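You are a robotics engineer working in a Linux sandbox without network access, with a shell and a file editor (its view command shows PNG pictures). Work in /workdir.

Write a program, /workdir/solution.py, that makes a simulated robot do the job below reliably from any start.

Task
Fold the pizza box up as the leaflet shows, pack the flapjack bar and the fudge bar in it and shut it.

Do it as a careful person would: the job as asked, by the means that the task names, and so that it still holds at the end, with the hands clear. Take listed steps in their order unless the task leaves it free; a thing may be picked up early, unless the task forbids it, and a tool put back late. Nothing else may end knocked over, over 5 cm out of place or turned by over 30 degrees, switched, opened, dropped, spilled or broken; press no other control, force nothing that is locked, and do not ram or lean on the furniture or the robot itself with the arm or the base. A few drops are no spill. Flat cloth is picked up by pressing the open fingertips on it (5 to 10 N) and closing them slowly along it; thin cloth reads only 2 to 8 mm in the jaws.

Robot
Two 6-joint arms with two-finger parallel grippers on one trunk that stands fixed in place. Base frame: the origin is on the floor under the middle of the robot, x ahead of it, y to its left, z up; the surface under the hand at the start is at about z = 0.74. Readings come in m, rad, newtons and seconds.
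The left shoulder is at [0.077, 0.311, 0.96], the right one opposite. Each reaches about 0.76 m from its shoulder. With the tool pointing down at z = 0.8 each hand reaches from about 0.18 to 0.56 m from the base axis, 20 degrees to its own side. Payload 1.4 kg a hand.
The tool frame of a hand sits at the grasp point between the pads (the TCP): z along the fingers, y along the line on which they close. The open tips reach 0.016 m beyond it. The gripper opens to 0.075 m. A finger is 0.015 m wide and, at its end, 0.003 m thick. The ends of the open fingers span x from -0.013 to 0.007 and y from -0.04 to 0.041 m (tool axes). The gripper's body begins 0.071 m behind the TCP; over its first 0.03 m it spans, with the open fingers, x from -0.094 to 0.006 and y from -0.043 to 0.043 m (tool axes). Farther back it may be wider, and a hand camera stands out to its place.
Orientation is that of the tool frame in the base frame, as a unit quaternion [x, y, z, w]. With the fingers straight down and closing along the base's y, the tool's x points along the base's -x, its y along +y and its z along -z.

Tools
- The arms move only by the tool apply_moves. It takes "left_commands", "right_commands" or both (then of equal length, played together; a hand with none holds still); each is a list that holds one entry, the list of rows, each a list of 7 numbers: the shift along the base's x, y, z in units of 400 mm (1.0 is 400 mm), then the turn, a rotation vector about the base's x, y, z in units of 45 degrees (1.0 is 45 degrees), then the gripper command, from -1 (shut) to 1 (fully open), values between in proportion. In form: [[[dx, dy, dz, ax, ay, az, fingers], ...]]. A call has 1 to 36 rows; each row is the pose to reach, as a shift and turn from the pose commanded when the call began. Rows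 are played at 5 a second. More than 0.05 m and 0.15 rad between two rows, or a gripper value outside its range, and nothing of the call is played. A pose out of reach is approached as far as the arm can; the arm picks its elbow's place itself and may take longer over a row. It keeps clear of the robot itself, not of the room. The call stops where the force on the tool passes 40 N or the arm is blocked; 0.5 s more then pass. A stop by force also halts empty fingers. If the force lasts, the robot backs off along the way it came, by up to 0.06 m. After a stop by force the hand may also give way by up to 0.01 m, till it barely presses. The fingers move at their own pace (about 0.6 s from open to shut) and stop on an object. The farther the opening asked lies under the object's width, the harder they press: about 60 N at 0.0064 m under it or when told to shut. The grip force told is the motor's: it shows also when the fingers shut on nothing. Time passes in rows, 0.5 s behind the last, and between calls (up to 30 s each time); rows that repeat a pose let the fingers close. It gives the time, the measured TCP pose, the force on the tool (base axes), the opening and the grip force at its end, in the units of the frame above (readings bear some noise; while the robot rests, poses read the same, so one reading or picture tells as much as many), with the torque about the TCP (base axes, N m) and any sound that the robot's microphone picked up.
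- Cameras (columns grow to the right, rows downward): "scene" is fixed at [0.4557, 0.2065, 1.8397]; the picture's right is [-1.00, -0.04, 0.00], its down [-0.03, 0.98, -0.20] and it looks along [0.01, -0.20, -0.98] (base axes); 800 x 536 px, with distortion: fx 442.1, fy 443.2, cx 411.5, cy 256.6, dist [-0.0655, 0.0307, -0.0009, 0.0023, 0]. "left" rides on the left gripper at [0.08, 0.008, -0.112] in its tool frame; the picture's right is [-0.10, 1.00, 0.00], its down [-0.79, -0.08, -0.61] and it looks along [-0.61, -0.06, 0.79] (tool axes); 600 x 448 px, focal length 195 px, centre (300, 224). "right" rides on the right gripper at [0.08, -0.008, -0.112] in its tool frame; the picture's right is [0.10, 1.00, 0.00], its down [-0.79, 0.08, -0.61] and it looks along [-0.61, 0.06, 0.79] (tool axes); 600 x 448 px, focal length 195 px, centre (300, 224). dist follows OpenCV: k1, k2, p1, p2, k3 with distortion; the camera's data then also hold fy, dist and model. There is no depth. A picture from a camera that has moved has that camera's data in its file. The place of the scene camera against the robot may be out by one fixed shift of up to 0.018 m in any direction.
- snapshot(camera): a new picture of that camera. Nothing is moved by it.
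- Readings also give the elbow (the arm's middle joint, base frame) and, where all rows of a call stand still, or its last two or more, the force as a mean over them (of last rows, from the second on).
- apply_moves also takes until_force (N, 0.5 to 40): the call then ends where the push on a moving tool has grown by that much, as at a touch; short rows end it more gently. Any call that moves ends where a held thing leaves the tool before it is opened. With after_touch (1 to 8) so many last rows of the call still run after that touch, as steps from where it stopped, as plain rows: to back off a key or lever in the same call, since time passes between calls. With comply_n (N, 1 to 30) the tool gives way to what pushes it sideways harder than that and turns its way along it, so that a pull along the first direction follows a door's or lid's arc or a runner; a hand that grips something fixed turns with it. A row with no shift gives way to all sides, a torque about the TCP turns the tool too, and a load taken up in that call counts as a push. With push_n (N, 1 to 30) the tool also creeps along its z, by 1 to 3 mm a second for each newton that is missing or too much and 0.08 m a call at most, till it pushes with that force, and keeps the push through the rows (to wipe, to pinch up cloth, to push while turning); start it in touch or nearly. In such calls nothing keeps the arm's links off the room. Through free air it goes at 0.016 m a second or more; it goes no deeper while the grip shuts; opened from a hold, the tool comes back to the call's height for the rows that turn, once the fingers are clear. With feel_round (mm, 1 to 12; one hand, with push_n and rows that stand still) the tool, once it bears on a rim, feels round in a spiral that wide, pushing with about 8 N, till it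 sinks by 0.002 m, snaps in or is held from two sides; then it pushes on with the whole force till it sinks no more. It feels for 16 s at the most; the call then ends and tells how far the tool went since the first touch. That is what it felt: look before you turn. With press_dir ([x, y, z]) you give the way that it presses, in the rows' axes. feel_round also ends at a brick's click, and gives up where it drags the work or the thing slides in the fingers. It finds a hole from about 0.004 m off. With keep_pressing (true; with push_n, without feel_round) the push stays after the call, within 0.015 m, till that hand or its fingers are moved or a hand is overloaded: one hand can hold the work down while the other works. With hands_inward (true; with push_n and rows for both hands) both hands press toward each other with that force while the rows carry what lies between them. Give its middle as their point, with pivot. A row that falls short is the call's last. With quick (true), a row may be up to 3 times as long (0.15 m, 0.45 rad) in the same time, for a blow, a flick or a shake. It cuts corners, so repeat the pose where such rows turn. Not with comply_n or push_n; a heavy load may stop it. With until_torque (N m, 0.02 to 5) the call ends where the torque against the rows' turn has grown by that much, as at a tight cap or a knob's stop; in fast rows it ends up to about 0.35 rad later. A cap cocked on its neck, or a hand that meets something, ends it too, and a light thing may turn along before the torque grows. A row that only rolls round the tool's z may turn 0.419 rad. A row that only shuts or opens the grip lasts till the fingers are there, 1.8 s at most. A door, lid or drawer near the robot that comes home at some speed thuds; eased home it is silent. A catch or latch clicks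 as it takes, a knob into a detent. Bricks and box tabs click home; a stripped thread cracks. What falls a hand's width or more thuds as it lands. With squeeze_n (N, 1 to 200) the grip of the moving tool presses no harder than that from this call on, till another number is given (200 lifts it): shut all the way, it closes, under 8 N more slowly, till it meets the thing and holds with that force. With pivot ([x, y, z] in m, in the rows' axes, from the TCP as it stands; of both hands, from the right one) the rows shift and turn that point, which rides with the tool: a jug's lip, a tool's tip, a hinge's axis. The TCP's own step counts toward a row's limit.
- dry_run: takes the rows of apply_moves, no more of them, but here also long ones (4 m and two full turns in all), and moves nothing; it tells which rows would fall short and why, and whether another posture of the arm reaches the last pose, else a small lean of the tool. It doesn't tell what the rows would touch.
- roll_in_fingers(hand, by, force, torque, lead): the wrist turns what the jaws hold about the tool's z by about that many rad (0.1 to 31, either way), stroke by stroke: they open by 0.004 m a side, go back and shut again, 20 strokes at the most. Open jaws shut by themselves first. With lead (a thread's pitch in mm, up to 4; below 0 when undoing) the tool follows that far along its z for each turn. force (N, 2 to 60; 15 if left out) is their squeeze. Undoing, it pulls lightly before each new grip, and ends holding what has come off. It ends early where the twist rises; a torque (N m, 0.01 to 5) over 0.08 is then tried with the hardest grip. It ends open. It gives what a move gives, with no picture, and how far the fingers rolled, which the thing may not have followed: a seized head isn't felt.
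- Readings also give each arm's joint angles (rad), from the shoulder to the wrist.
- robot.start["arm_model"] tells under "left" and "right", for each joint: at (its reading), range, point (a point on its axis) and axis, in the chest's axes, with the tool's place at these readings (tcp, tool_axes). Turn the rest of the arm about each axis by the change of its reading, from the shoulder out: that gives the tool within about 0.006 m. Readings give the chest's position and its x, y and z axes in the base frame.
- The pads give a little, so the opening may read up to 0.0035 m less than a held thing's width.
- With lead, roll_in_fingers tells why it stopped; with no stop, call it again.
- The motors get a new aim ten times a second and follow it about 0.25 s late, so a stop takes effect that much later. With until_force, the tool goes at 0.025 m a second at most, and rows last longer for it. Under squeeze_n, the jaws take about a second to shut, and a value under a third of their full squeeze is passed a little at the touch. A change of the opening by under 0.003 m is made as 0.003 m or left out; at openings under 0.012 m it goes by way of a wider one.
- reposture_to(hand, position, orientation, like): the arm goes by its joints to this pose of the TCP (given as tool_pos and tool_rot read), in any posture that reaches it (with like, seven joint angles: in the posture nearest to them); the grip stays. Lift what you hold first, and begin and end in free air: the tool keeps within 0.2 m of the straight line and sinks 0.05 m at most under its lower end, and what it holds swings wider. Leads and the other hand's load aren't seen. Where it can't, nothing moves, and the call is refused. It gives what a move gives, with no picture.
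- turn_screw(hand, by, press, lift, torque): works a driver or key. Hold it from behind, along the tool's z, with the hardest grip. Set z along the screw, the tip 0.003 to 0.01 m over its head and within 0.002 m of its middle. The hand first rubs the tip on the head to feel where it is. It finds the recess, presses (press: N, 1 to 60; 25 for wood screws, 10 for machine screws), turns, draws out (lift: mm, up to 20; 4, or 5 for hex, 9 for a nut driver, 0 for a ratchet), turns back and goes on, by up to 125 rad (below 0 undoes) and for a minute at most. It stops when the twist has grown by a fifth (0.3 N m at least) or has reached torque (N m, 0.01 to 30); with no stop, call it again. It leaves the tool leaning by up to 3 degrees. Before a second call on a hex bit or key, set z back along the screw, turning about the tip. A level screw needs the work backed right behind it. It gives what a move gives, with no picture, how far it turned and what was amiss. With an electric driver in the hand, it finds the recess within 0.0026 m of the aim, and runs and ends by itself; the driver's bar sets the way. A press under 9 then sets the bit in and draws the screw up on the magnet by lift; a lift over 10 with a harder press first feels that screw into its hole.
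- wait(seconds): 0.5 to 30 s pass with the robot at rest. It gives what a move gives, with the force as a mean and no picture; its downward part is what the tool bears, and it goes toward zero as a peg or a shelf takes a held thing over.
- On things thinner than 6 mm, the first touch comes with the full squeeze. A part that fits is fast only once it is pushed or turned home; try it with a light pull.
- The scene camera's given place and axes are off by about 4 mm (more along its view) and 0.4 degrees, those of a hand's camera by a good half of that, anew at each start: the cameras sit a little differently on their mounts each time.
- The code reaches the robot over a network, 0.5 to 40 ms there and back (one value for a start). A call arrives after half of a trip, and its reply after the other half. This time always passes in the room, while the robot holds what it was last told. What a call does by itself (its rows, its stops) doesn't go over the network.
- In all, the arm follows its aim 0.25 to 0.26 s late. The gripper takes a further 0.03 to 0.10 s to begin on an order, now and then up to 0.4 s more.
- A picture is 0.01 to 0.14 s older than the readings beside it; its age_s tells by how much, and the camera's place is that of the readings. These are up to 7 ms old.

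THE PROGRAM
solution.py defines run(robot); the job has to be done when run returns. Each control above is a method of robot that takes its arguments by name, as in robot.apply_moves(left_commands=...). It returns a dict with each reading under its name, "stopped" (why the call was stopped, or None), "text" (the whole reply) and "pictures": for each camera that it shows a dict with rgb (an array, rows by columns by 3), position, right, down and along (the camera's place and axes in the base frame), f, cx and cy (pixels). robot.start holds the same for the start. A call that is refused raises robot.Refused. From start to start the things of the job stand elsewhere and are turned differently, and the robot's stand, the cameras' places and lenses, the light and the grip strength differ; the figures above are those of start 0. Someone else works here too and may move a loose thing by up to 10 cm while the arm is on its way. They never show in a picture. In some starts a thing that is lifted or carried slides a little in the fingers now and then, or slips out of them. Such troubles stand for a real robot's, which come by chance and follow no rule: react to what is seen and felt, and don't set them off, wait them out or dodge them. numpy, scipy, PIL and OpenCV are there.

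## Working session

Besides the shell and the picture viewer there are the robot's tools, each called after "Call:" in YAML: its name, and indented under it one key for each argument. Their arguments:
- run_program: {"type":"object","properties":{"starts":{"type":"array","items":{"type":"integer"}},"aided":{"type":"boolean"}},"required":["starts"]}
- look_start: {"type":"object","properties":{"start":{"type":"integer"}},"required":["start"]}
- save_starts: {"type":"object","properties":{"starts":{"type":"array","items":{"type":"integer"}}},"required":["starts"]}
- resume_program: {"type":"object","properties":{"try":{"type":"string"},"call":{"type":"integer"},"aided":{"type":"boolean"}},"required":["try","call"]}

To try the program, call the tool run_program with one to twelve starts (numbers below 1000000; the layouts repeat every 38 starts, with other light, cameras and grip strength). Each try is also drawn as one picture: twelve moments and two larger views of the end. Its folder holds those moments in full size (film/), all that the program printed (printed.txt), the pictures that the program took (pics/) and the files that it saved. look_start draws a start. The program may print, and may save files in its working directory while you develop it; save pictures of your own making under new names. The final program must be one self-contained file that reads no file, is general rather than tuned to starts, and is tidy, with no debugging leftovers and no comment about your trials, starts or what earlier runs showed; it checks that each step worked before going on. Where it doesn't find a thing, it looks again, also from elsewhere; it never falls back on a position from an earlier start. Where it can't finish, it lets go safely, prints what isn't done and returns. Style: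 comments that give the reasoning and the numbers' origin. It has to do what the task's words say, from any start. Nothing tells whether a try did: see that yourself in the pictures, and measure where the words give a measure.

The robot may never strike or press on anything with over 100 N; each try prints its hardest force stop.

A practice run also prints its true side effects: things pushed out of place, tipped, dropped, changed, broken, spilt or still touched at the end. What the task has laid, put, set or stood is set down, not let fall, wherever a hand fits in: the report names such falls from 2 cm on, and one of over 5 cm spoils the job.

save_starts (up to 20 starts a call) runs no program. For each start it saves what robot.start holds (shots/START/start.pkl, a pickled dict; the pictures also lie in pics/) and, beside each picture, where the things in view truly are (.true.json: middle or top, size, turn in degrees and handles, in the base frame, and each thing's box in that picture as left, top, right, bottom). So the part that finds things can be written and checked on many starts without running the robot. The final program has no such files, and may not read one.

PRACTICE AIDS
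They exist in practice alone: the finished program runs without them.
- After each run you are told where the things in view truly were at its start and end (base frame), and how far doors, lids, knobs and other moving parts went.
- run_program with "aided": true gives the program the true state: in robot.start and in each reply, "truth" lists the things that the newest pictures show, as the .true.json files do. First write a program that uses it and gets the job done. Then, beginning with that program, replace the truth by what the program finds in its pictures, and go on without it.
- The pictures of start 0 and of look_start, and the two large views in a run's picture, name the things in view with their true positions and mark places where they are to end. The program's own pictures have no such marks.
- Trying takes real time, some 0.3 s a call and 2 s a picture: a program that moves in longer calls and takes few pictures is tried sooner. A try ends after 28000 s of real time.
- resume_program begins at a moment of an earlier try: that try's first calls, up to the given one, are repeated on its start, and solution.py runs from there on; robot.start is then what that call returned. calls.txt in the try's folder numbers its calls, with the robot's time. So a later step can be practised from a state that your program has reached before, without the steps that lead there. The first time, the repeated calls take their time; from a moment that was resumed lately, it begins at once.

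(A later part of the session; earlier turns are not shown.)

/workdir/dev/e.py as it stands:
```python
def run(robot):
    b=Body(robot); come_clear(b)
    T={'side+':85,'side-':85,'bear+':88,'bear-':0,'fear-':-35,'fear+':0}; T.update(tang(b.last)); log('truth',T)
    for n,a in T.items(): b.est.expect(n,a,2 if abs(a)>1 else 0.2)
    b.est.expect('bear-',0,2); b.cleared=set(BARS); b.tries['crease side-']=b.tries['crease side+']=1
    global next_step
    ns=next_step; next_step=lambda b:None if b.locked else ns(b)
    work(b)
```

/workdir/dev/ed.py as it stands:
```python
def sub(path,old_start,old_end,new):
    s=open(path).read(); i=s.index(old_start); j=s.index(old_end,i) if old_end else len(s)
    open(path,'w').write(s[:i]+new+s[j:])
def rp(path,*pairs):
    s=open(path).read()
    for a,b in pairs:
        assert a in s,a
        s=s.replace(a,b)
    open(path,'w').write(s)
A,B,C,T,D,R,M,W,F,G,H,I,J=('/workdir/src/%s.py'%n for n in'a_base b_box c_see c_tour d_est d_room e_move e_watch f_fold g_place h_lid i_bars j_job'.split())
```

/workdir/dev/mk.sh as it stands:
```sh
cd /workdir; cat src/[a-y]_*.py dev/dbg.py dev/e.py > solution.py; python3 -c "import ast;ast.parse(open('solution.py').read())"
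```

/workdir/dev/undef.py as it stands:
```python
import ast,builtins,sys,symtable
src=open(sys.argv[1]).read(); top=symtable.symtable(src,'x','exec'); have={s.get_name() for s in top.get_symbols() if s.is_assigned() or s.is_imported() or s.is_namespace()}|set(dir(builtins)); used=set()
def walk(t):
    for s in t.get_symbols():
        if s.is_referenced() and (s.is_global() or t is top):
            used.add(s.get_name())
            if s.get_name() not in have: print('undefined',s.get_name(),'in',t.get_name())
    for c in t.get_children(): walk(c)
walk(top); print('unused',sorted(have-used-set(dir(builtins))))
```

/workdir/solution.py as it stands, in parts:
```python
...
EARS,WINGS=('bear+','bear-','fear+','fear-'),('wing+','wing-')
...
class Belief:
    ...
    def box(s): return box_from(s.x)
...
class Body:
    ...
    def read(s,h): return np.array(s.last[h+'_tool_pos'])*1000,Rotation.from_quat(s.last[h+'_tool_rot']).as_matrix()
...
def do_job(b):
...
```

```bash
cd /workdir; : > dev/e.py; sh dev/mk.sh; cat src/j_job.py; wc -l src/*.py
```

```text
# ---------------------------------------------------------------- the job
# plan(body, state, draws) gives (worth, ...); do(body, plan) carries it out; a plan worth less than `good` asks for a better place; `unease` ranks the places.
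Step=namedtuple('Step','name plan do good unease')
def deed(name,do,*what): return Step(name,lambda b,st,draws:(0,),lambda b,plan:do(b,*what),0,None)
def pinching(verb,name,least,most,good,unease):
    return Step(verb+name,lambda b,st,draws:plan_pinch(b,st,name,draws),lambda b,plan:fold_flap(b,name,plan,least,most),good,unease)
def scooping(verb,name,unease,goal,force,seconds):
    return Step(verb+name,lambda b,st,draws:plan_scoop(b,st,name,goal,draws),lambda b,plan:scoop(b,name,plan,goal,force,seconds),6,unease)
def sweeping(verb,name,unease,goal,seconds):
    return Step(verb+name,lambda b,st,draws:plan_ear(b,st,name,goal,draws),lambda b,plan:fold_ear(b,name,plan,goal,seconds),5,unease)
def lifting(name,lift,good,unease): return Step(name,lambda b,st,draws:plan_raise(b,st,lift,draws),lambda b,plan:raise_lid(b,plan,lift),good,unease)
def lacks(b,verb,name,aim,least):
    """Whether a crease is short of its angle. The aim is eased by 2 degrees with each go, down to what will just do."""
    return b.est.box().ang[name]<max(aim-2*b.tries[verb+name],least)
def tray_step(b,st):
    """Pictures 2 to 5 of the leaflet: side walls, ears, front wall, inner wall."""
    a=st.ang
    if not handles(st):
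        for n in sorted(b.room.bars,key=lambda n:-b.room.bars[n][1]):
            if n not in b.cleared and b.tries['clear away the '+n]<4: return deed('clear away the '+n,clear_bar,n)
        return pinching('pinch ',max(SIDES,key=lambda n:plan_pinch(b,st,n)[0]+a[n]-3*b.tries['pinch '+n]),66,145,0,FOR_TRAY)
    straight=[n for n in SIDES if max(a['fear'+n[-1]],a['bear'+n[-1]])<30]
    for n in straight:
        if lacks(b,'pinch ',n,66,55): return pinching('pinch ',n,66,145,6,FOR_TRAY)
    for n in straight:
        if lacks(b,'crease ',n,83,76): return scooping('crease ',n,FOR_TRAY,147,24,4)
    for n in EARS:
        if lacks(b,'turn ',n,*((84,74) if n[0]=='b' else (76,70))): return sweeping('turn ',n,FOR_TRAY,*((160,4) if n[0]=='b' else (142,2)))
    if a['front']+bend(st,'inner')<21: return pinching('lift ','inner',21,70,3,FOR_TRAY)
    for n in SIDES:
        if not wedged(st) and lacks(b,'true ',n,84,79): return scooping('true ',n,FOR_TRAY,102,0,1)
    return Step('roll the front',plan_roll,roll_over,6,FOR_TRAY)
def lid_step(b,st):
    """Pictures 6 and 7 of the leaflet: the back wall, then the lid's wings and its flap."""
    if b.tries['lay the lid back']<(4 if lid_height(st)>16 else b.back_folded): return Step('lay the lid back',plan_lay,lay_lid,3,FOR_BACK)
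    for n in EARS[:2]:
        if lacks(b,'true ',n,88,82): return sweeping('true ',n,FOR_TRAY,166,4)
    if not b.back_folded and b.tries['lift the flap']+b.tries['fold the back']<5:
        if lacks(b,'lift the ','flap',16,10): return Step('lift the flap',plan_handle,lambda b,plan:fold_flap(b,'flap',plan,16,50),3,FOR_BACK)
        return lifting('fold the back',BY_FLAP,0,FOR_BACK)
    for n in WINGS:
        if lacks(b,'pinch ',n,66,55): return pinching('pinch ',n,66,145,6,FOR_WINGS)
    for n in WINGS:
        if lacks(b,'crease ',n,89,83): return scooping('crease ',n,FOR_WINGS,158,0,5)
    if lacks(b,'pinch ','flap',48,40): return pinching('pinch ','flap',48,102,6,FOR_LID)
    return lifting('raise the lid',BY_WING,4,FOR_LID)
def next_step(b):
    """The first thing that is still to be done."""
    st=b.est.box()
    if not b.locked: return tray_step(b,st)
    if not b.tries['raise the lid'] or lid_angle(st)<11: return lid_step(b,st)
    for n in BARS:
        if n not in b.room.bars and n not in b.packed: return deed('find the '+n,seek_bar,n)
        if n not in b.packed: return deed('pack the '+n,pack_bar,n)
    if lid_angle(st)<178 or st.ang['flap']<80: return Step('shut the lid',plan_shut,shut_lid,6,FOR_LID)
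    if not b.checked: return deed('check the lid',check_lid)
def find_room(b,step,now):
    """Slide the box to where the step's plan is worth more than `now`. False if there is no such place, or if that has been tried often enough."""
    b.tries['shift for '+step.name]+=1; place=find_place(b,b.est.box(),step,now) if b.tries['shift for '+step.name]<=4 else None
    if place is not None: shift_box(b,place)
    return place is not None
def take_step(b,step):
    """Plan the step and do it. The box is moved first if that gives the hands more room, if it has crept up to the leaflet, or if the step has twice been broken off here."""
    st=b.est.box(); plan=step.plan(b,st,100); shifts=b.tries['shift for '+step.name]
    if -40<plan[0]<step.good: plan=max(plan,step.plan(b,st,220),key=lambda f:f[0])
    barred=step.unease and (b.setbacks[step.name]>=2 or shifts<2 and to_leaflet(b,st)<5)
    if barred or plan[0]<step.good and shifts<2:
        log(step.name,'only %.0f'%plan[0],'leaflet %.0f'%to_leaflet(b,st)); b.setbacks[step.name]=0
        if find_room(b,step,min(plan[0],step.good)-7 if barred else plan[0]): return
    b.tries[step.name]+=1; told(b,step,plan)
    if plan[0]<-14: raise Stuck('there is no room for it')
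    b.setbacks[step.name]+=1; step.do(b,plan); b.setbacks[step.name]=0
def do_job(b):
    survey(b); lost=False; troubles=0
    while troubles<25:
        try:
            if lost: lost=False; refind(b)
            if b.outcomes: take_stock(b)
            step=next_step(b)
            if step is None or b.tries[step.name]>=8: break
            take_step(b,step)
        except(Stuck,b.robot.Refused) as why: log('STUCK',why); troubles+=1; lost=isinstance(why,Lost); come_clear(b)
    return next_step(b)
def stand_back(b):
    come_clear(b)
    for h in HANDS:
        with suppress(Stuck):
            if b.room: b.play({h:b.route(h,rest_pose(h))[1]},squeeze_n=200)
def run(robot):
    b=Body(robot); work(b)
def work(b):
    try:
        step=do_job(b); news=f'Not done: "{step.name}" and the steps after it.' if step else 'The box is folded, packed and shut.'
    except(Stuck,b.robot.Refused,np.linalg.LinAlgError) as why: news=f'The job is not done: {why}.'
    stand_back(b); print(news)
    if b.tries['raise the lid'] and not b.back_folded: print('Out of order: the back wall went up only after the wings had been folded.')
   126 src/a_base.py
    59 src/b_box.py
   158 src/c_see.py
   140 src/c_tour.py
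    88 src/d_est.py
    70 src/d_room.py
   168 src/e_move.py
   101 src/e_watch.py
   336 src/f_fold.py
    81 src/g_place.py
   180 src/h_lid.py
   182 src/i_bars.py
    96 src/j_job.py
  1785 total
```

```bash
cd /workdir; cat src/h_lid.py
```

```text
# ---------------------------------------------------------------- the back wall and the lid
def raised(total,fold=0): return {'back':min(total-fold,90),'lid':max(total-90,fold)}
FLOOR=((-35,40),(-55,55),0)
def lay_pose(st,h,total,reach,v,*lean,press=0):
    """Shut fingertips on the inside of the lid, `reach` from the back crease."""
    out,up=arc(reach,total); return hold_pose(st,h,-91.6-out,v,0,*lean,up=up,press=press)
def plan_lay(b,st,draws=100):
    now=lid_angle(st); cards=[Card(st),Card(with_angles(st,raised(0)))]
    def keys(*how): return [(lay_pose(st,how[0],a,*how[1:]),c,touch) for a,c,touch in((now+15,cards[0],()),(now,cards[0],('lid',)),(0,cards[1],('lid',)))]
    def plan(h):
        score,how=search(lambda *x:rate(b,h,keys(h,*x))-0.05*np.hypot(*x[2:4]),(90,190),(-50,50),(-20,40),(-30,30),(-100,100),draws=draws)
        return score,[h]+how,keys(h,*how),FLOOR
    return best_pair(b,st,[plan(h) for h in HANDS],draws)
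def lay_lid(b,plan):
    """Lay the lid back on the table, which has to bear it while its wings and its flap are creased."""
    _,(h,*how),hold=plan; take_hold(b,h,hold)
    st=b.est.box(); b.travel(h,lay_pose(st,h,lid_angle(st)+15,*how)); st=observe(b,h); now=lid_angle(st); pt=lay_pose(st,h,0,*how,press=6)
    b.outcomes=({'back':(-2,10),'lid':(-6,4)},{'back':(8,now+5),'lid':(-8,8)})
    b.go(h,*(lay_pose(st,h,a,*how) for a in np.linspace(now+10,0,8)),pt,pt,step=12,again=1); rep(b,h,'laid'); b.wait(4*b.tries['lay the lid back'])
    b.go(h,*(lay_pose(st,h,a,*how) for a in(0,10,20,now+15)),step=12,again=1); review(b,h)
def wing_pose(st,total,goal,name,h,sign,reach,first,last,w=24,out=0,pull=0):
    """The jaws astride a standing wing. They close along the back crease, so the wing may pivot between the pads as the lid rises."""
    F,t=with_angles(st,{**raised(total),name:90}).frames()[name]; p=t+F@[-144.6-reach-pull,np.sign(PANELS[name][1][1])*(82+26),0]
    y=st.R[:,1]*sign; R=rot(st.R[:,1],first+(last-first)*total/goal)@np.array([cross(y,-Z),y,-Z]).T
    return Pt(p-R[:,2]*out,R,w,(-3,0,4),-F[:,0]*pull/3)
def flap_pose(st,total,goal,name,h,sign,along,pitch,pivot,first,last,w=24,out=0,pull=0):
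    """The jaws astride the raised edge of the lid's flap, 20 mm deep. On the way in, the outer fingertip passes under that edge, close to the table."""
    lean=first+(last-first)*total/goal; J=Jaws(st,'back',h,sign,along,pitch+pivot*total/goal)
    if out: return J.pose(1,arc(226,total)+[np.interp(out,[10,25],[34,50]),np.interp(out,[25,50],[3.5,43])],lean,w*1.2)
    return J.pose(0,arc(226+pull,total)+arc(25,90+lean),lean,w*1.2,arc(pull/2,total))
# The part that is gripped, the hand's pose, how far the lid is raised and how far it is let back, and the ranges of the pose's arguments.
Lift=namedtuple('Lift','parts pose goal rest ranges')
BY_FLAP=Lift(['flap'],flap_pose,93,0,((-40,40),(-45,45),(-35,35),(-45,-20),(-15,20)))
BY_WING=Lift(['wing+','wing-'],wing_pose,80,0.55,((100,138),(-35,15),(-15,45)))
def with_swing(b,st,plan,low,high):
    """The plan, worth no more than the room that the lid itself has between these angles. Lying flat it fits under the chest's beam, but as it rises it would catch there.
    The card bears a brush, so the step is still tried where there is no better place."""
    P=np.concatenate([rim_points(with_angles(st,raised(a))) for a in np.arange(low,high,12)]); chest,leaflet=elbow_room(b,P,place_of(st))[:2]
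    return (min(plan[0],max(min(chest,leaflet+17),-13)),*plan[1:])
def plan_raise(b,st,lift,draws=100):
    stages=np.array([0,0.5,1,lift.rest])*lift.goal; cards=[Card(with_angles(st,raised(a))) for a in stages]
    def keys(name,*how):
        def pose(k,**kw): return lift.pose(st,stages[k],lift.goal,name,*how,**kw)
        return [(pose(0,w=36,out=50),cards[0],()),(pose(0,w=36,out=25),cards[0],(name,'flap')),*((pose(k,w=10),cards[k],(name,'flap')) for k in range(3)),(pose(3,w=30,out=50),cards[3],())]
    def plan(h):
        def score(name,sign,*x): return rate(b,h,keys(name,h,sign,*x))-(0.2*x[2]+0.03*x[1] if lift is BY_WING else np.abs(np.subtract(x,[0,0,0,-45,6]))@[0.03,0.08,0.06,0.15,0.1])
        value,(name,*how)=search(score,lift.parts,[1,-1],*lift.ranges,draws=2*draws)
        return value,[h,name]+how,keys(name,h,*how),FLOOR
    return with_swing(b,st,best_pair(b,st,[plan(h) for h in HANDS],draws),8,lift.goal)
def plan_handle(b,st,draws=100):
    """A pinch that lifts the flap's edge, at a place where the lid can then be raised by it."""
    worth,how=plan_pinch(b,st,'flap',draws)
    return min(worth,plan_raise(b,with_angles(st,{'flap':22}),BY_FLAP,draws)[0]) if worth>-15 else worth,how
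def raise_lid(b,plan,lift):
    """Fold the back wall up: lift the lid, pulling a little so that its own crease stays straight, keep it up, and let it back."""
    _,(h,name,*how),hold=plan; take_hold(b,h,hold)
    def pose(a,**k): return lift.pose(st,a,lift.goal,name,h,*how,**k)
    st=b.est.box(); b.travel(h,pose(0,w=36,out=50)); st=observe(b,h)
    if lift is BY_WING: b.outcomes=({'back':(5,45),'lid':(-5,5)},{'back':(-2,8),name:(40,100)})
    else: b.outcomes=({'back':(-2,8),'lid':(-5,5),name:(12,45)},{'back':(8,45),'lid':(-5,15),name:(12,45)})
    shift=follow(b,h,[pose(0,w=36,out=25)],step=14); rep(b,h,'down'); shift=follow(b,h,[pose(0,w=32,out=10),pose(0,w=30)],shift*0.8,step=8); rep(b,h,'in'); shut=pose(0,w=0).but(shift*0.5)
    b.go(h,shut,shut,shut,shut,step=3,squeeze_n=8); rep(b,h,'grasp'); last=0
    for a in np.linspace(0,lift.goal,5)[1:]:
        if b.width(h)<1.2: break
        shift=follow(b,h,[pose(t,w=0,pull=4) for t in np.linspace(last,a,6)[1:]],shift*0.7,step=14,most=14); last=a; rep(b,h,'%.0f'%a)
    else: b.back_folded|=lift is BY_FLAP and b.width(h)>1.2; b.wait(5 if lift.rest else 1)
    rest=last*lift.rest; b.go(h,*(pose(a,w=0,pull=2) for a in np.linspace(last,rest,10)[1:]),step=16,again=1,carry_on=True); rep(b,h,'back')
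    b.go(h,pose(rest,w=26),pose(rest,w=30,out=25),pose(rest,w=30,out=50),step=14,squeeze_n=200,again=1,carry_on=True)
    review(b,h)
def lid_fold(st):
    """The angle of the lid's own crease if an earlier go has creased it, else 0."""
    return st.ang['lid']*(st.ang['lid']>20)
def lid_pose(J,fold,total,lean,gap=0,push=0):
    """Shut fingers behind the lid: under its front edge at first, then sliding down to its middle.
    Once the lid's crease has been folded it gives before the back wall rises, so the fingers push next to it until the wall is upright."""
    face=max(total,104+lean); inset=np.interp(total,*(([70,100,min(90+fold,146),156],[42,155,155,93]) if fold else ([10,40,70,115],[32,40,42,93])))
    tip=arc(53,raised(total,fold)['back'])+arc(173,total)-arc(inset,face)+arc(1.3+3*np.cos(np.radians(face-90-lean)),face-90)
    return J.pose(0,(tip[0]+gap,max(tip[1],5)),lean,0,arc(push,total+90))
def overhang(st):
    """How far outside the lid the fingers must come down: beyond the flap, and beyond a back wall that leans out."""
    back,total=np.radians([st.ang['back'],min(lid_angle(st),90)])
    return 38+45*max(np.cos(np.radians(lid_angle(st)+st.ang['flap'])),0)+53*max(np.cos(back)-np.cos(total),0)
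def lid_angle(st): return st.ang['back']+st.ang['lid']
def lid_height(st): return (arc(53,st.ang['back'])+arc(173,lid_angle(st)))[1]
def plan_swing(b,st,h,draws=100):
    now,fold=min(lid_angle(st),140),lid_fold(st); stages=[a for a in(70,110,130) if a>now-6]; cards=[Card(st)]+[Card(with_angles(st,raised(a,fold))) for a in stages]
    def keys(sign,along,pitch,lean):
        J=Jaws(st,'back',h,sign,along,pitch); first=lid_pose(J,fold,now-6,lean,gap=overhang(st))
        return [(first.but(Z*65),cards[0],()),(first,cards[0],())]+[(lid_pose(J,fold,a,lean),c,NAMES) for a,c in zip(stages,cards[1:])]
    score,how=search(lambda *x:rate(b,h,keys(*x))-0.1*abs(x[1])-0.03*abs(x[2])-0.3*abs(x[3]+40),[1,-1],(-30,30),(-45,45),(-48,-32),draws=2*draws)
    value=min(score,plan_tuck(b,st,OTHER[h],b.bulk(h,lid_pose(Jaws(st,'back',h,*how[:3]),fold,165,how[3])),draws//2)[0]) if score>-15 else score
    return value,[h]+how,keys(*how),RIM
def plan_shut(b,st,draws=100): return with_swing(b,st,best_pair(b,st,[plan_swing(b,st,h,draws) for h in HANDS],draws),min(lid_angle(st),90),170)
TUCK_RISE=26
def tuck_pose(J,rise,flap,gap=0,push=0):
    """Shut fingers reach 15 mm below the flap's edge, while the lid stands `rise` degrees above level, but stay above the rim. The finger's flank is nearly upright, so its push doesn't draw the lid down."""
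    edge=[-183.2,53]+arc(173,rise)+arc(45,rise-flap); up=max(edge[1]-15,np.interp(rise,[11,20],[60,66]))
    return J.pose(0,(edge[0]+4-0.18*max(edge[1]-up,0)+gap,up),-23,0,(-push,0))
def plan_tuck(b,st,h,other,draws=150):
    stages=((TUCK_RISE,st.ang['flap']),(TUCK_RISE,110),(11,101)); cards=[Card(with_angles(st,{**raised(180-e),'flap':a})) for e,a in stages]
    def score(sign,along,pitch):
        J=Jaws(st,'front',h,sign,along,pitch)
        keys=[(tuck_pose(J,*stages[0],gap=25),cards[0],())]+[(tuck_pose(J,*a),c,('flap','lid','top','inner','front')) for a,c in zip(stages,cards)]
        return rate(b,h,keys,other)-0.15*abs(along)-0.05*abs(pitch)
    return search(score,[1,-1],(-25,25),(-45,45),draws=draws)
AJAR=({'back':(35,75),'lid':(25,70),'flap':(35,75)},{'back':(84,92),'lid':(65,86),'flap':(20,100)},{'back':(5,50),'lid':(-5,20),'flap':(35,75)},{'back':(10,40),'lid':(20,55),'flap':(35,75)})
LID=('back','lid','flap')
SPRUNG=(55,48,55)
LID_STATES=((89,92,88),(88,80,95),(88,70,60),(80,58,55),SPRUNG,(27,40,55),(27,7,55))
def expect_lid(b,angles,sd):
    for n,a in zip(LID,angles): b.est.expect(n,a,sd)
def shut_lid(b,plan):
    """Swing the lid over with one hand, turn its flap down with the other, and press it home."""
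    _,(*how,lean),hold=plan; h=how[0]; g=OTHER[h]; take_hold(b,h,hold)
    st=b.est.box(); b.travel(h,lid_pose(Jaws(st,'back',*how),lid_fold(st),min(lid_angle(st),140)-6,lean,gap=overhang(st)).but(Z*65))
    st=observe(b,h); K=Jaws(st,'back',*how); now=min(lid_angle(st),140)-6; fold=lid_fold(st)
    def pose(a,**k): return lid_pose(K,fold,a,lean,**k)
    b.outcomes=b.doubts=AJAR; b.checked=False
    shift=follow(b,h,[pose(now,gap=overhang(st))],step=14); shift=follow(b,h,[pose(now)],shift*0.7,step=10); rep(b,h,'under')
    for a in(40,70,110,130-fold/6,180-TUCK_RISE):
        if a>150: b.holding.pop(g); pt=b.aim[g].but(f=(0,0,0)); b.go(g,pt,pt.but(st.R@[15,0,10]),pt.but(st.R@[60,0,40]),step=20)
        if a>now: shift=follow(b,h,[pose(t,push=1) for t in np.linspace(now,a,int((a-now)/5)+2)[1:]],shift*0.7,step=14 if a<150 else 7,most=10); now=a; rep(b,h,str(a))
    expect_lid(b,(89,91-lid_rise(b,h),55),2)
    b.doubts=(); b.est.loosen(place=4,yaw=1.5,creases=1.5)
    try: tuck_flap(b,g,lambda a,push:pose(a,push=push).but(shift))
    finally:
        b.go(h,*(lid_pose(K,0,a,lean) for a in np.linspace(min(179-lid_rise(b,h),178),100,9)[1:]),step=14); b.go(h,lid_pose(K,0,100,lean,gap=30).but(Z*100))
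        expect_lid(b,SPRUNG,8); b.doubts=AJAR
    expect_lid(b,LID_STATES[0],1); b.outcomes=()
def lid_rise(b,h):
    """How far the lid stands above level, by the fingertips that lie on it."""
    st=b.est.box(); u,_,z=(b.here(h).point(TIP)-st.c)@st.R; return azimuth([u+91.6,z-56])+3
def tuck_flap(b,g,lid):
    """While the other hand keeps the lid ajar, carry the flap's edge in over the front wall; then the lid goes down until the wall has the flap, and is pressed home."""
    h=OTHER[g]; st=b.est.box(); value,how=plan_tuck(b,st,g,b.bulk(h,b.aim[h],lid(170,0))); log('tuck',fmt((value,how)))
    b.travel(g,tuck_pose(Jaws(st,'front',g,*how),TUCK_RISE,st.ang['flap'],gap=30))
    st=observe(b,g,steady=False); J=Jaws(st,'front',g,*how); rise=180-lid_angle(st); now=st.ang['flap']
    pt=tuck_pose(J,rise,now,gap=7); shift=settle(b,g,pt,follow(b,g,[pt],step=12)); rep(b,g,'on')
    def pose(t): return tuck_pose(J,rise,now+(0.7*rise+98-now)*t,gap=-2*t,push=0.5+2*t)
    for t in(0.5,1):
        shift=follow(b,g,[pose(k) for k in np.linspace(t-0.5,t,4)],shift*0.8,step=5,most=10); rep(b,g,str(t))
    shift=settle(b,g,pose(1),shift,most=12); rep(b,g,'set'); steps=np.linspace(rise,11,7)[1:]; entered=False
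    if b.err@J.out>-8:
        b.play({g:[tuck_pose(J,e,0.7*e+98,gap=-2,push=3).but(shift) for e in steps],h:[lid(180-e,2+k) for k,e in enumerate(steps)]},again=1); rep(b,g,'in'); rep(b,h,'in')
        for push in(8,13,18,23):
            b.go(h,*[lid(173,push)]*3,step=3,again=1); rep(b,h,'deeper%d %.0f'%(push,lid_rise(b,h))); entered=lid_rise(b,h)<13+push//16
            if entered: break
    b.go(g,tuck_pose(J,11,101,gap=6).but(Z*(3 if entered else 12)),tuck_pose(J,11,101,gap=65).but(Z*(50 if entered else 12)),step=10,again=1)
    if not entered: b.go(g,b.aim[g].but(J.out*15+Z*40)); raise Stuck('the flap does not go in')
    pt=lid(180,9); b.go(h,pt,pt,pt,step=3,again=1); rep(b,h,'home'); b.wait(min(6*b.tries['shut the lid'],30))
def cover(vw,evidence,corners):
    """The sum of the evidence within the outline that these panels have in the picture."""
    mask=np.zeros(evidence.shape,np.uint8)
    for P in corners: cv2.fillConvexPoly(mask,np.round(np.clip(vw.px(P),-3000,3000)*8).astype(np.int32),1,shift=3)
    return cv2.mean(evidence,mask)[0]*cv2.countNonZero(mask)
def lid_state(st,views):
    """The state of the lid whose outline takes in most card and least table. A shut box shows few clear edges, and its shaded walls count for neither."""
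    pixels=np.indices(views[0].card.shape)[::-1].reshape(2,-1).T.astype(float); found=[]
    evidence=[(vw.card-0.45)*(1-vw.grey)*(vw.room.on_table(vw.ground(pixels))>0).reshape(vw.card.shape) for vw in views]
    for angles in LID_STATES:
        F=frames({**st.ang,**dict(zip(LID,angles))}); corners=[F[n][1]+P@F[n][0][:,:2].T for n,P in zip(NAMES,POLY) if 'ear' not in n]
        def score(*shift):
            s=placed(st,place_of(st)+shift); return sum(cover(vw,e,[s.c+P@s.R.T for P in corners]) for vw,e in zip(views,evidence))
        found.append((*search(score,(-25,25),(-25,25),(-7,7),draws=120),angles))
    log('lid',[(I(f[0]),I(f[1])) for f in found]); _,shift,angles=max(found); return place_of(st)+shift,angles
def check_lid(b):
    """Card creeps back for some seconds, so the lid is left alone for a quarter of a minute. Seen at a slant from the side and from behind, a lid that has risen hides some table. Until that is known, the arms keep out of the lid's whole sweep."""
    st=b.est.box(); views=[]; b.room.keep_out=[block(st.c-10*st.R[:,0],azimuth(st.R[:,0]),[115,88,205])]
    try:
        for h in HANDS: make_way(b,h)
        b.wait(15)
        for u,v in((0,220),(-230,0)):
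            eye=st.c+st.R@[u,v,210]; h='left' if eye[1]>100 else 'right'; make_way(b,OTHER[h])
            go_to_view(b,h,st.c+st.R@[20,0,50],near=eye); views.append(b.look(h)); record(b,views[-1],None); log(I((views[-1].p-st.c)@st.R))
        make_way(b,h)
    finally: b.room.keep_out=[]
    place,angles=lid_state(st,views); b.est.locate(place,5)
    if abs(way(place_of(st),place)[:2]).max()>22: b.outcomes=(dict(zip(LID,((a-4,a+4) for a in LID_STATES[0]))),*AJAR); raise Lost('the box has moved')
    expect_lid(b,angles,1); b.checked=angles==LID_STATES[0]
    if not b.checked: b.outcomes=({n:(a-9,a+9) for n,a in zip(LID,angles)},)
```

```bash
cd /workdir; python3 - <<'E'
exec(open('/workdir/dev/ed.py').read())
rp(J,("""        step=do_job(b); news=f'Not done: "{step.name}" and the steps after it.' if step else 'The box is folded, packed and shut.'
""","""        step=do_job(b); astray=', '.join(n for n in EARS+WINGS if b.est.box().ang[n]<50)
        news=f'Not done: "{step.name}" and the steps after it.' if step else f'The box is shut, but this is not folded in: {astray}.' if astray else 'The box is folded, packed and shut.'
"""))
E
grep -n "^EARS\|^WINGS\|EARS=\|WINGS=" src/*.py; grep -n -A8 "^== work\|^== run" dev/notes*.txt; sh dev/mk.sh; python3 dev/undef.py solution.py
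```

```text
src/b_box.py:23:EARS,WINGS=('bear+','bear-','fear+','fear-'),('wing+','wing-')
dev/notes2.txt:144:== run
dev/notes2.txt-145-Do the job, and say how it ended.
unused ['I1', 'name', 'only', 'run']
```

Call:
run_program:
  starts: [88,94,70,60,97,98,99,100,101,102,103,104]
  aided: true

```text
start 88: the program ran to its end; ended at 1833 s after 820 calls; force stops 0; side effects: none; picture: runs/106_start88/film.png
truly, at the start (base frame, m): pizza box middle [0.374, -0.202, 0.741], turned 137.0 degrees; flapjack bar middle [0.54, -0.028, 0.748], turned 136.0 degrees; pizza box inside top [0.373, -0.203, 0.743], turned 137.0 degrees; fudge bar middle [0.672, -0.162, 0.748], turned -21.0 degrees; pizza box left back ear middle [0.376, -0.365, 0.741], turned to 0.0 degrees (shut 90.0, open 0.0); pizza box back wall middle [0.293, -0.289, 0.741], turned to -0.0 degrees (shut 90.0, open 0.0); pizza box left side middle [0.457, -0.279, 0.741], turned to 0.0 degrees (shut 90.0, open 0.0); pizza box left lid wing middle [0.289, -0.444, 0.741], turned to 0.0 degrees (shut 90.0, open 0.0); pizza box lid middle [0.216, -0.371, 0.741], turned to 0.0 degrees (shut 90.0, open 0.0); pizza box right front ear middle [0.371, -0.039, 0.741], turned to -0.0 degrees (shut 90.0, open 0.0); pizza box right back ear middle [0.211, -0.211, 0.741], turned to 0.0 degrees (shut 90.0, open 0.0); pizza box right side middle [0.291, -0.125, 0.741], turned to 0.0 degrees (shut 90.0, open 0.0); pizza box right lid wing middle [0.139, -0.304, 0.741], turned to 0.0 degrees (shut 90.0, open 0.0); leaflet middle [0.532, -0.54, 0.873], turned -122.0 degrees; pizza box left front ear middle [0.537, -0.193, 0.741], turned to -0.0 degrees (shut 90.0, open 0.0); pizza box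 front wall middle [0.455, -0.115, 0.741], turned to -0.0 degrees (shut 90.0, open 0.0)
truly, at the end (base frame, m): pizza box middle [0.461, 0.006, 0.741], turned 174.0 degrees; flapjack bar middle [0.459, -0.029, 0.751], turned 176.0 degrees; pizza box inside top [0.461, 0.005, 0.743], turned 174.0 degrees; fudge bar middle [0.472, 0.037, 0.751], turned -8.0 degrees; leaflet middle [0.532, -0.54, 0.873], turned -122.0 degrees; pizza box right back ear middle [0.394, -0.075, 0.768], turned to 90.8 degrees (shut 90.0, open 0.0); pizza box wall top middle [0.471, 0.094, 0.795], turned to 85.9 degrees (shut 90.0, open 0.0); pizza box back wall middle [0.45, -0.086, 0.768], turned to 88.3 degrees (shut 90.0, open 0.0); pizza box front wall middle [0.471, 0.098, 0.768], turned to 89.5 degrees (shut 90.0, open 0.0); pizza box inner wall middle [0.47, 0.09, 0.769], turned to 93.3 degrees (shut 90.0, open 0.0); pizza box lid flap middle [0.47, 0.086, 0.766], turned to 86.2 degrees (shut 90.0, open 0.0); pizza box right side middle [0.375, 0.016, 0.768], turned to 89.6 degrees (shut 90.0, open 0.0); pizza box right lid wing middle [0.379, 0.012, 0.77], turned to 89.3 degrees (shut 90.0, open 0.0)
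truly, parts that move: pizza box left back ear turns from 90 (shut) to 0 (open) degrees: 0 at the start, -12.6 to 172 on the way, 90.8 at the end; pizza box back wall turns from 90 (shut) to 0 (open) degrees: -0 at the start, -1 to 90.5 on the way, 88.3 at the end; pizza box left side turns from 90 (shut) to 0 (open) degrees: 0 at the start, 0 to 142.1 on the way, 89.6 at the end; pizza box left lid wing turns from 90 (shut) to 0 (open) degrees: 0 at the start, 0 to 157.4 on the way, 88.1 at the end; pizza box lid turns from 90 (shut) to 0 (open) degrees: 0 at the start, -7.2 to 93.9 on the way, 93.7 at the end; pizza box right front ear turns from 90 (shut) to 0 (open) degrees: -0 at the start, -4.7 to 146.8 on the way, 89.6 at the end; pizza box right back ear turns from 90 (shut) to 0 (open) degrees: 0 at the start, -4.8 to 164.5 on the way, 90.8 at the end; pizza box right side turns from 90 (shut) to 0 (open) degrees: 0 at the start, 0 to 137.9 on the way, 89.6 at the end
The box is folded, packed and shut.

start 94: the program ran to its end; ended at 1437 s after 621 calls; force stops 1, the hardest at 40 N; side effects: none; picture: runs/106_start94/film.png
truly, at the start (base frame, m): pizza box middle [0.367, -0.144, 0.741], turned 110.0 degrees; flapjack bar middle [0.492, 0.161, 0.748], turned -122.0 degrees; pizza box inside top [0.366, -0.145, 0.743], turned 110.0 degrees; fudge bar middle [0.583, 0.069, 0.748], turned -179.0 degrees; pizza box back wall middle [0.256, -0.185, 0.741], turned to -0.0 degrees (shut 90.0, open 0.0); pizza box right side middle [0.328, -0.038, 0.741], turned to 0.0 degrees (shut 90.0, open 0.0); pizza box right back ear middle [0.218, -0.079, 0.741], turned to 0.0 degrees (shut 90.0, open 0.0); pizza box left side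 middle [0.406, -0.251, 0.741], turned to 0.0 degrees (shut 90.0, open 0.0); pizza box left back ear middle [0.296, -0.291, 0.741], turned to 0.0 degrees (shut 90.0, open 0.0); pizza box front wall middle [0.478, -0.104, 0.741], turned to -0.0 degrees (shut 90.0, open 0.0); pizza box lid middle [0.15, -0.224, 0.741], turned to 0.0 degrees (shut 90.0, open 0.0); pizza box right front ear middle [0.438, 0.002, 0.741], turned to -0.0 degrees (shut 90.0, open 0.0); pizza box right lid wing middle [0.111, -0.129, 0.741], turned to 0.0 degrees (shut 90.0, open 0.0); pizza box wall top middle [0.506, -0.093, 0.741], turned to -0.0 degrees (shut 90.0, open 0.0); pizza box left front ear middle [0.517, -0.21, 0.741], turned to -0.0 degrees (shut 90.0, open 0.0); pizza box left lid wing middle [0.182, -0.322, 0.741], turned to 0.0 degrees (shut 90.0, open 0.0)
truly, at the end (base frame, m): pizza box middle [0.426, 0.054, 0.741], turned 171.0 degrees; flapjack bar middle [0.389, 0.057, 0.751], turned 81.0 degrees; pizza box inside top [0.426, 0.053, 0.743], turned 171.0 degrees; fudge bar middle [0.456, 0.045, 0.751], turned 80.0 degrees; pizza box wall top middle [0.439, 0.142, 0.795], turned to 79.2 degrees (shut 90.0, open 0.0); pizza box front wall middle [0.44, 0.145, 0.768], turned to 89.6 degrees (shut 90.0, open 0.0); pizza box inner wall middle [0.439, 0.138, 0.77], turned to 99.9 degrees (shut 90.0, open 0.0); pizza box lid flap middle [0.438, 0.134, 0.766], turned to 85.8 degrees (shut 90.0, open 0.0); leaflet middle [0.599, -0.319, 0.873], turned -128.0 degrees; pizza box right side middle [0.34, 0.067, 0.768], turned to 89.6 degrees (shut 90.0, open 0.0); pizza box right lid wing middle [0.344, 0.063, 0.77], turned to 88.1 degrees (shut 90.0, open 0.0); pizza box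 lid middle [0.425, 0.048, 0.791], turned to 94.1 degrees (shut 90.0, open 0.0); pizza box right back ear middle [0.356, -0.024, 0.768], turned to 90.2 degrees (shut 90.0, open 0.0); pizza box back wall middle [0.412, -0.037, 0.768], turned to 88.1 degrees (shut 90.0, open 0.0)
truly, parts that move: pizza box back wall turns from 90 (shut) to 0 (open) degrees: -0 at the start, -1 to 90.6 on the way, 88.1 at the end; pizza box right side turns from 90 (shut) to 0 (open) degrees: 0 at the start, 0 to 140.3 on the way, 89.6 at the end; pizza box right back ear turns from 90 (shut) to 0 (open) degrees: 0 at the start, -11.6 to 162.6 on the way, 90.2 at the end; pizza box left side turns from 90 (shut) to 0 (open) degrees: 0 at the start, 0 to 139.8 on the way, 89.6 at the end; pizza box left back ear turns from 90 (shut) to 0 (open) degrees: 0 at the start, -10.7 to 170.9 on the way, 90.2 at the end; pizza box front wall turns from 90 (shut) to 0 (open) degrees: -0 at the start, -0.1 to 91.4 on the way, 89.6 at the end; pizza box lid turns from 90 (shut) to 0 (open) degrees: 0 at the start, -4.1 to 94.1 on the way, 94.1 at the end; pizza box right front ear turns from 90 (shut) to 0 (open) degrees: -0 at the start, -11.6 to 147.8 on the way, 89.6 at the end
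The box is folded, packed and shut.

start 70: the program ran to its end; ended at 1315 s after 582 calls; force stops 2, the hardest at 40 N; side effects: none; picture: runs/106_start70/film.png
truly, at the start (base frame, m): pizza box middle [0.399, -0.108, 0.741], turned 104.0 degrees; flapjack bar middle [0.511, 0.172, 0.748], turned 45.0 degrees; pizza box inside top [0.397, -0.109, 0.743], turned 104.0 degrees; fudge bar middle [0.67, 0.117, 0.748], turned -12.0 degrees; pizza box left back ear middle [0.312, -0.247, 0.741], turned to 0.0 degrees (shut 90.0, open 0.0); pizza box left lid wing middle [0.196, -0.265, 0.741], turned to 0.0 degrees (shut 90.0, open 0.0); pizza box left side middle [0.426, -0.218, 0.741], turned to -0.0 degrees (shut 90.0, open 0.0); damson jam jar middle [0.322, -0.873, 0.787], turned -121.0 degrees; leaflet middle [0.684, -0.298, 0.873], turned -122.0 degrees; pizza box back wall middle [0.284, -0.137, 0.741], turned to -0.0 degrees (shut 90.0, open 0.0); pizza box left front ear middle [0.54, -0.19, 0.741], turned to -0.0 degrees (shut 90.0, open 0.0); pizza box lid middle [0.174, -0.164, 0.741], turned to 0.0 degrees (shut 90.0, open 0.0)
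truly, at the end (base frame, m): pizza box middle [0.437, 0.024, 0.741], turned 179.0 degrees; flapjack bar middle [0.434, -0.013, 0.751], turned -1.0 degrees; fudge bar middle [0.444, 0.055, 0.751], turned 0.0 degrees; pizza box wall top middle [0.438, 0.112, 0.795], turned to 82.5 degrees (shut 90.0, open 0.0); pizza box front wall middle [0.438, 0.115, 0.768], turned to 89.5 degrees (shut 90.0, open 0.0); pizza box inner wall middle [0.438, 0.108, 0.769], turned to 96.7 degrees (shut 90.0, open 0.0); pizza box lid flap middle [0.438, 0.104, 0.766], turned to 85.4 degrees (shut 90.0, open 0.0); pizza box right back ear middle [0.378, -0.064, 0.768], turned to 89.7 degrees (shut 90.0, open 0.0); pizza box back wall middle [0.436, -0.069, 0.768], turned to 87.8 degrees (shut 90.0, open 0.0); pizza box right side middle [0.35, 0.025, 0.768], turned to 89.6 degrees (shut 90.0, open 0.0); pizza box right lid wing middle [0.355, 0.02, 0.77], turned to 89.9 degrees (shut 90.0, open 0.0)
truly, parts that move: pizza box left back ear turns from 90 (shut) to 0 (open) degrees: 0 at the start, -15 to 159.8 on the way, 89.7 at the end; pizza box left lid wing turns from 90 (shut) to 0 (open) degrees: 0 at the start, 0 to 150.5 on the way, 88.1 at the end; pizza box left side turns from 90 (shut) to 0 (open) degrees: -0 at the start, -0 to 141.9 on the way, 89.6 at the end; pizza box back wall turns from 90 (shut) to 0 (open) degrees: -0 at the start, -0.9 to 90.5 on the way, 87.8 at the end; pizza box left front ear turns from 90 (shut) to 0 (open) degrees: -0 at the start, -15 to 140.7 on the way, 89.6 at the end; pizza box lid turns from 90 (shut) to 0 (open) degrees: 0 at the start, -6.8 to 94.4 on the way, 94.4 at the end; pizza box right lid wing turns from 90 (shut) to 0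 (open) degrees: 0 at the start, 0 to 154.4 on the way, 89.9 at the end; pizza box right back ear turns from 90 (shut) to 0 (open) degrees: 0 at the start, -7.7 to 167.7 on the way, 89.7 at the end
The box is folded, packed and shut.

start 60: the program ran to its end; ended at 1636 s after 681 calls; force stops 1, the hardest at 40 N; side effects: none; picture: runs/106_start60/film.png
truly, at the start (base frame, m): pizza box middle [0.326, -0.121, 0.741], turned 136.0 degrees; flapjack bar middle [0.581, -0.079, 0.748], turned 174.0 degrees; pizza box inside top [0.325, -0.122, 0.743], turned 136.0 degrees; fudge bar middle [0.506, 0.096, 0.748], turned -142.0 degrees; pizza box back wall middle [0.244, -0.206, 0.741], turned to -0.0 degrees (shut 90.0, open 0.0); pizza box left side middle [0.408, -0.2, 0.741], turned to 0.0 degrees (shut 90.0, open 0.0); pizza box left back ear middle [0.326, -0.284, 0.741], turned to 0.0 degrees (shut 90.0, open 0.0); pizza box right side middle [0.245, -0.042, 0.741], turned to 0.0 degrees (shut 90.0, open 0.0); pizza box right back ear middle [0.163, -0.127, 0.741], turned to 0.0 degrees (shut 90.0, open 0.0); pizza box lid middle [0.166, -0.287, 0.741], turned to 0.0 degrees (shut 90.0, open 0.0); pizza box front wall middle [0.408, -0.036, 0.741], turned to -0.0 degrees (shut 90.0, open 0.0); pizza box left lid wing middle [0.237, -0.361, 0.741], turned to 0.0 degrees (shut 90.0, open 0.0); pizza box left front ear middle [0.489, -0.115, 0.741], turned to -0.0 degrees (shut 90.0, open 0.0); pizza box wall top middle [0.429, -0.015, 0.741], turned to -0.0 degrees (shut 90.0, open 0.0); pizza box right front ear middle [0.327, 0.042, 0.741], turned to -0.0 degrees (shut 90.0, open 0.0); pizza box inner wall middle [0.45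, 0.007, 0.741], turned to -0.0 degrees (shut 90.0, open 0.0)
truly, at the end (base frame, m): pizza box middle [0.429, 0.033, 0.741], turned 172.0 degrees; flapjack bar middle [0.391, 0.033, 0.751], turned 82.0 degrees; pizza box inside top [0.428, 0.031, 0.743], turned 172.0 degrees; fudge bar middle [0.461, 0.025, 0.751], turned 81.0 degrees; leaflet middle [0.494, -0.434, 0.873], turned -138.0 degrees; pizza box wall top middle [0.441, 0.12, 0.795], turned to 78.2 degrees (shut 90.0, open 0.0); pizza box front wall middle [0.442, 0.124, 0.768], turned to 89.6 degrees (shut 90.0, open 0.0); pizza box inner wall middle [0.441, 0.117, 0.77], turned to 100.9 degrees (shut 90.0, open 0.0); pizza box lid flap middle [0.44, 0.112, 0.766], turned to 85.8 degrees (shut 90.0, open 0.0); pizza box right side middle [0.343, 0.045, 0.768], turned to 89.6 degrees (shut 90.0, open 0.0); pizza box right lid wing middle [0.346, 0.04, 0.77], turned to 88.8 degrees (shut 90.0, open 0.0); pizza box right back ear middle [0.359, -0.046, 0.768], turned to 90.5 degrees (shut 90.0, open 0.0); pizza box back wall middle [0.415, -0.059, 0.768], turned to 88.1 degrees (shut 90.0, open 0.0); pizza box lid middle [0.428, 0.026, 0.791], turned to 94.1 degrees (shut 90.0, open 0.0)
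truly, parts that move: pizza box back wall turns from 90 (shut) to 0 (open) degrees: -0 at the start, -0.9 to 90.5 on the way, 88.1 at the end; pizza box left side turns from 90 (shut) to 0 (open) degrees: 0 at the start, 0 to 143.7 on the way, 89.7 at the end; pizza box left back ear turns from 90 (shut) to 0 (open) degrees: 0 at the start, -20.4 to 169.9 on the way, 90.8 at the end; pizza box right side turns from 90 (shut) to 0 (open) degrees: 0 at the start, 0 to 140.9 on the way, 89.6 at the end; pizza box right back ear turns from 90 (shut) to 0 (open) degrees: 0 at the start, -13 to 164.9 on the way, 90.5 at the end; pizza box lid turns from 90 (shut) to 0 (open) degrees: 0 at the start, -5.4 to 94.1 on the way, 94.1 at the end; pizza box front wall turns from 90 (shut) to 0 (open) degrees: -0 at the start, -0.1 to 91.6 on the way, 89.6 at the end; pizza box left lid wing turns from 90 (shut) to 0 (open) degrees: 0 at the start, 0 to 147.6 on the way, 88.1 at the end
The box is folded, packed and shut.

start 97: the program ran to its end; ended at 1359 s after 572 calls; force stops 0; side effects: none; picture: runs/106_start97/film.png
truly, at the start (base frame, m): pizza box middle [0.404, -0.072, 0.741], turned 124.0 degrees; flapjack bar middle [0.61, 0.226, 0.748], turned -43.0 degrees; pizza box inside top [0.403, -0.073, 0.743], turned 124.0 degrees; fudge bar middle [0.703, 0.018, 0.748], turned -155.0 degrees; pizza box back wall middle [0.306, -0.138, 0.741], turned to -0.0 degrees (shut 90.0, open 0.0); pizza box right back ear middle [0.244, -0.044, 0.741], turned to 0.0 degrees (shut 90.0, open 0.0); pizza box left back ear middle [0.37, -0.232, 0.741], turned to 0.0 degrees (shut 90.0, open 0.0); pizza box lid middle [0.212, -0.202, 0.741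], turned to 0.0 degrees (shut 90.0, open 0.0); pizza box right side middle [0.341, 0.022, 0.741], turned to 0.0 degrees (shut 90.0, open 0.0); pizza box left side middle [0.468, -0.166, 0.741], turned to 0.0 degrees (shut 90.0, open 0.0); pizza box right lid wing middle [0.152, -0.118, 0.741], turned to 0.0 degrees (shut 90.0, open 0.0); pizza box left lid wing middle [0.267, -0.289, 0.741], turned to 0.0 degrees (shut 90.0, open 0.0); pizza box front wall middle [0.502, -0.006, 0.741], turned to -0.0 degrees (shut 90.0, open 0.0); pizza box right front ear middle [0.439, 0.087, 0.741], turned to -0.0 degrees (shut 90.0, open 0.0); pizza box lid flap middle [0.123, -0.262, 0.741], turned to 0.0 degrees (shut 90.0, open 0.0); pizza box wall top middle [0.527, 0.01, 0.741], turned to -0.0 degrees (shut 90.0, open 0.0)
truly, at the end (base frame, m): pizza box middle [0.397, -0.014, 0.741], turned -179.0 degrees; flapjack bar middle [0.362, -0.022, 0.751], turned -89.0 degrees; pizza box inside top [0.397, -0.016, 0.743], turned -179.0 degrees; fudge bar middle [0.43, -0.017, 0.751], turned -89.0 degrees; pizza box right back ear middle [0.341, -0.103, 0.768], turned to 89.5 degrees (shut 90.0, open 0.0); pizza box back wall middle [0.399, -0.107, 0.768], turned to 88.3 degrees (shut 90.0, open 0.0); pizza box wall top middle [0.396, 0.074, 0.795], turned to 82.7 degrees (shut 90.0, open 0.0); pizza box front wall middle [0.396, 0.078, 0.768], turned to 89.5 degrees (shut 90.0, open 0.0); pizza box inner wall middle [0.396, 0.071, 0.769], turned to 96.4 degrees (shut 90.0, open 0.0); pizza box lid flap middle [0.396, 0.066, 0.767], turned to 86.4 degrees (shut 90.0, open 0.0); pizza box right lid wing middle [0.315, -0.019, 0.771], turned to 89.6 degrees (shut 90.0, open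 0.0); leaflet middle [0.661, -0.369, 0.873], turned -140.0 degrees; pizza box right side middle [0.311, -0.015, 0.768], turned to 89.6 degrees (shut 90.0, open 0.0); pizza box lid middle [0.398, -0.021, 0.792], turned to 93.6 degrees (shut 90.0, open 0.0)
truly, parts that move: pizza box back wall turns from 90 (shut) to 0 (open) degrees: -0 at the start, -1.6 to 90.6 on the way, 88.3 at the end; pizza box right back ear turns from 90 (shut) to 0 (open) degrees: 0 at the start, -5.3 to 159.7 on the way, 89.5 at the end; pizza box left back ear turns from 90 (shut) to 0 (open) degrees: 0 at the start, -17.3 to 172 on the way, 94.8 at the end; pizza box lid turns from 90 (shut) to 0 (open) degrees: 0 at the start, -3.5 to 93.6 on the way, 93.6 at the end; pizza box right side turns from 90 (shut) to 0 (open) degrees: 0 at the start, 0 to 137.2 on the way, 89.6 at the end; pizza box left side turns from 90 (shut) to 0 (open) degrees: 0 at the start, 0 to 142.5 on the way, 89.8 at the end; pizza box right lid wing turns from 90 (shut) to 0 (open) degrees: 0 at the start, 0 to 153 on the way, 89.6 at the end; pizza box left lid wing turns from 90 (shut) to 0 (open) degrees: 0 at the start, 0 to 155 on the way, 88.1 at the end
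The box is folded, packed and shut.

start 98: the program ran to its end; ended at 1567 s after 638 calls; force stops 0; side effects: none; picture: runs/106_start98/film.png
truly, at the start (base frame, m): pizza box middle [0.326, -0.121, 0.741], turned 136.0 degrees; flapjack bar middle [0.581, -0.079, 0.748], turned 174.0 degrees; pizza box inside top [0.325, -0.122, 0.743], turned 136.0 degrees; fudge bar middle [0.506, 0.096, 0.748], turned -142.0 degrees; pizza box left back ear middle [0.326, -0.284, 0.741], turned to 0.0 degrees (shut 90.0, open 0.0); pizza box back wall middle [0.244, -0.206, 0.741], turned to -0.0 degrees (shut 90.0, open 0.0); pizza box left side middle [0.408, -0.2, 0.741], turned to 0.0 degrees (shut 90.0, open 0.0); pizza box left lid wing middle [0.237, -0.361, 0.741], turned to 0.0 degrees (shut 90.0, open 0.0); pizza box lid middle [0.166, -0.288, 0.741], turned to 0.0 degrees (shut 90.0, open 0.0); pizza box right back ear middle [0.163, -0.127, 0.741], turned to 0.0 degrees (shut 90.0, open 0.0); leaflet middle [0.489, -0.43, 0.873], turned -138.0 degrees; pizza box left front ear middle [0.489, -0.115, 0.741], turned to -0.0 degrees (shut 90.0, open 0.0); pizza box right side middle [0.245, -0.043, 0.741], turned to 0.0 degrees (shut 90.0, open 0.0); pizza box front wall middle [0.408, -0.036, 0.741], turned to -0.0 degrees (shut 90.0, open 0.0); pizza box wall top middle [0.429, -0.015, 0.741], turned to -0.0 degrees (shut 90.0, open 0.0); pizza box inner wall middle [0.45, 0.006, 0.741], turned to -0.0 degrees (shut 90.0, open 0.0)
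truly, at the end (base frame, m): pizza box middle [0.457, 0.055, 0.741], turned 171.0 degrees; flapjack bar middle [0.475, 0.088, 0.751], turned 170.0 degrees; pizza box inside top [0.457, 0.054, 0.743], turned 171.0 degrees; fudge bar middle [0.459, 0.016, 0.751], turned 171.0 degrees; leaflet middle [0.495, -0.44, 0.873], turned -140.0 degrees; pizza box wall top middle [0.472, 0.143, 0.795], turned to 82.5 degrees (shut 90.0, open 0.0); pizza box front wall middle [0.473, 0.146, 0.768], turned to 89.5 degrees (shut 90.0, open 0.0); pizza box inner wall middle [0.471, 0.139, 0.769], turned to 96.7 degrees (shut 90.0, open 0.0); pizza box lid flap middle [0.471, 0.135, 0.766], turned to 86.8 degrees (shut 90.0, open 0.0); pizza box right side middle [0.372, 0.069, 0.768], turned to 89.7 degrees (shut 90.0, open 0.0); pizza box right lid wing middle [0.376, 0.065, 0.77], turned to 90.3 degrees (shut 90.0, open 0.0); pizza box lid middle [0.456, 0.049, 0.791], turned to 93.2 degrees (shut 90.0, open 0.0); pizza box right back ear middle [0.387, -0.021, 0.768], turned to 92.3 degrees (shut 90.0, open 0.0); pizza box back wall middle [0.442, -0.036, 0.768], turned to 88.9 degrees (shut 90.0, open 0.0)
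truly, parts that move: pizza box left back ear turns from 90 (shut) to 0 (open) degrees: 0 at the start, -20.1 to 164.1 on the way, 92.1 at the end; pizza box back wall turns from 90 (shut) to 0 (open) degrees: -0 at the start, -1.3 to 90.5 on the way, 88.9 at the end; pizza box left side turns from 90 (shut) to 0 (open) degrees: 0 at the start, 0 to 143.6 on the way, 89.7 at the end; pizza box left lid wing turns from 90 (shut) to 0 (open) degrees: 0 at the start, 0 to 147.8 on the way, 88.1 at the end; pizza box lid turns from 90 (shut) to 0 (open) degrees: 0 at the start, -6.4 to 93.4 on the way, 93.2 at the end; pizza box right back ear turns from 90 (shut) to 0 (open) degrees: 0 at the start, -7.5 to 160.7 on the way, 92.3 at the end; pizza box left front ear turns from 90 (shut) to 0 (open) degrees: -0 at the start, -20.2 to 145.1 on the way, 89.6 at the end; pizza box right side turns from 90 (shut) to 0 (open) degrees: 0 at the start, 0 to 138.3 on the way, 89.7 at the end
The box is folded, packed and shut.

start 99: the program ran to its end; ended at 1442 s after 622 calls; force stops 3, the hardest at 40 N; side effects: none; picture: runs/106_start99/film.png
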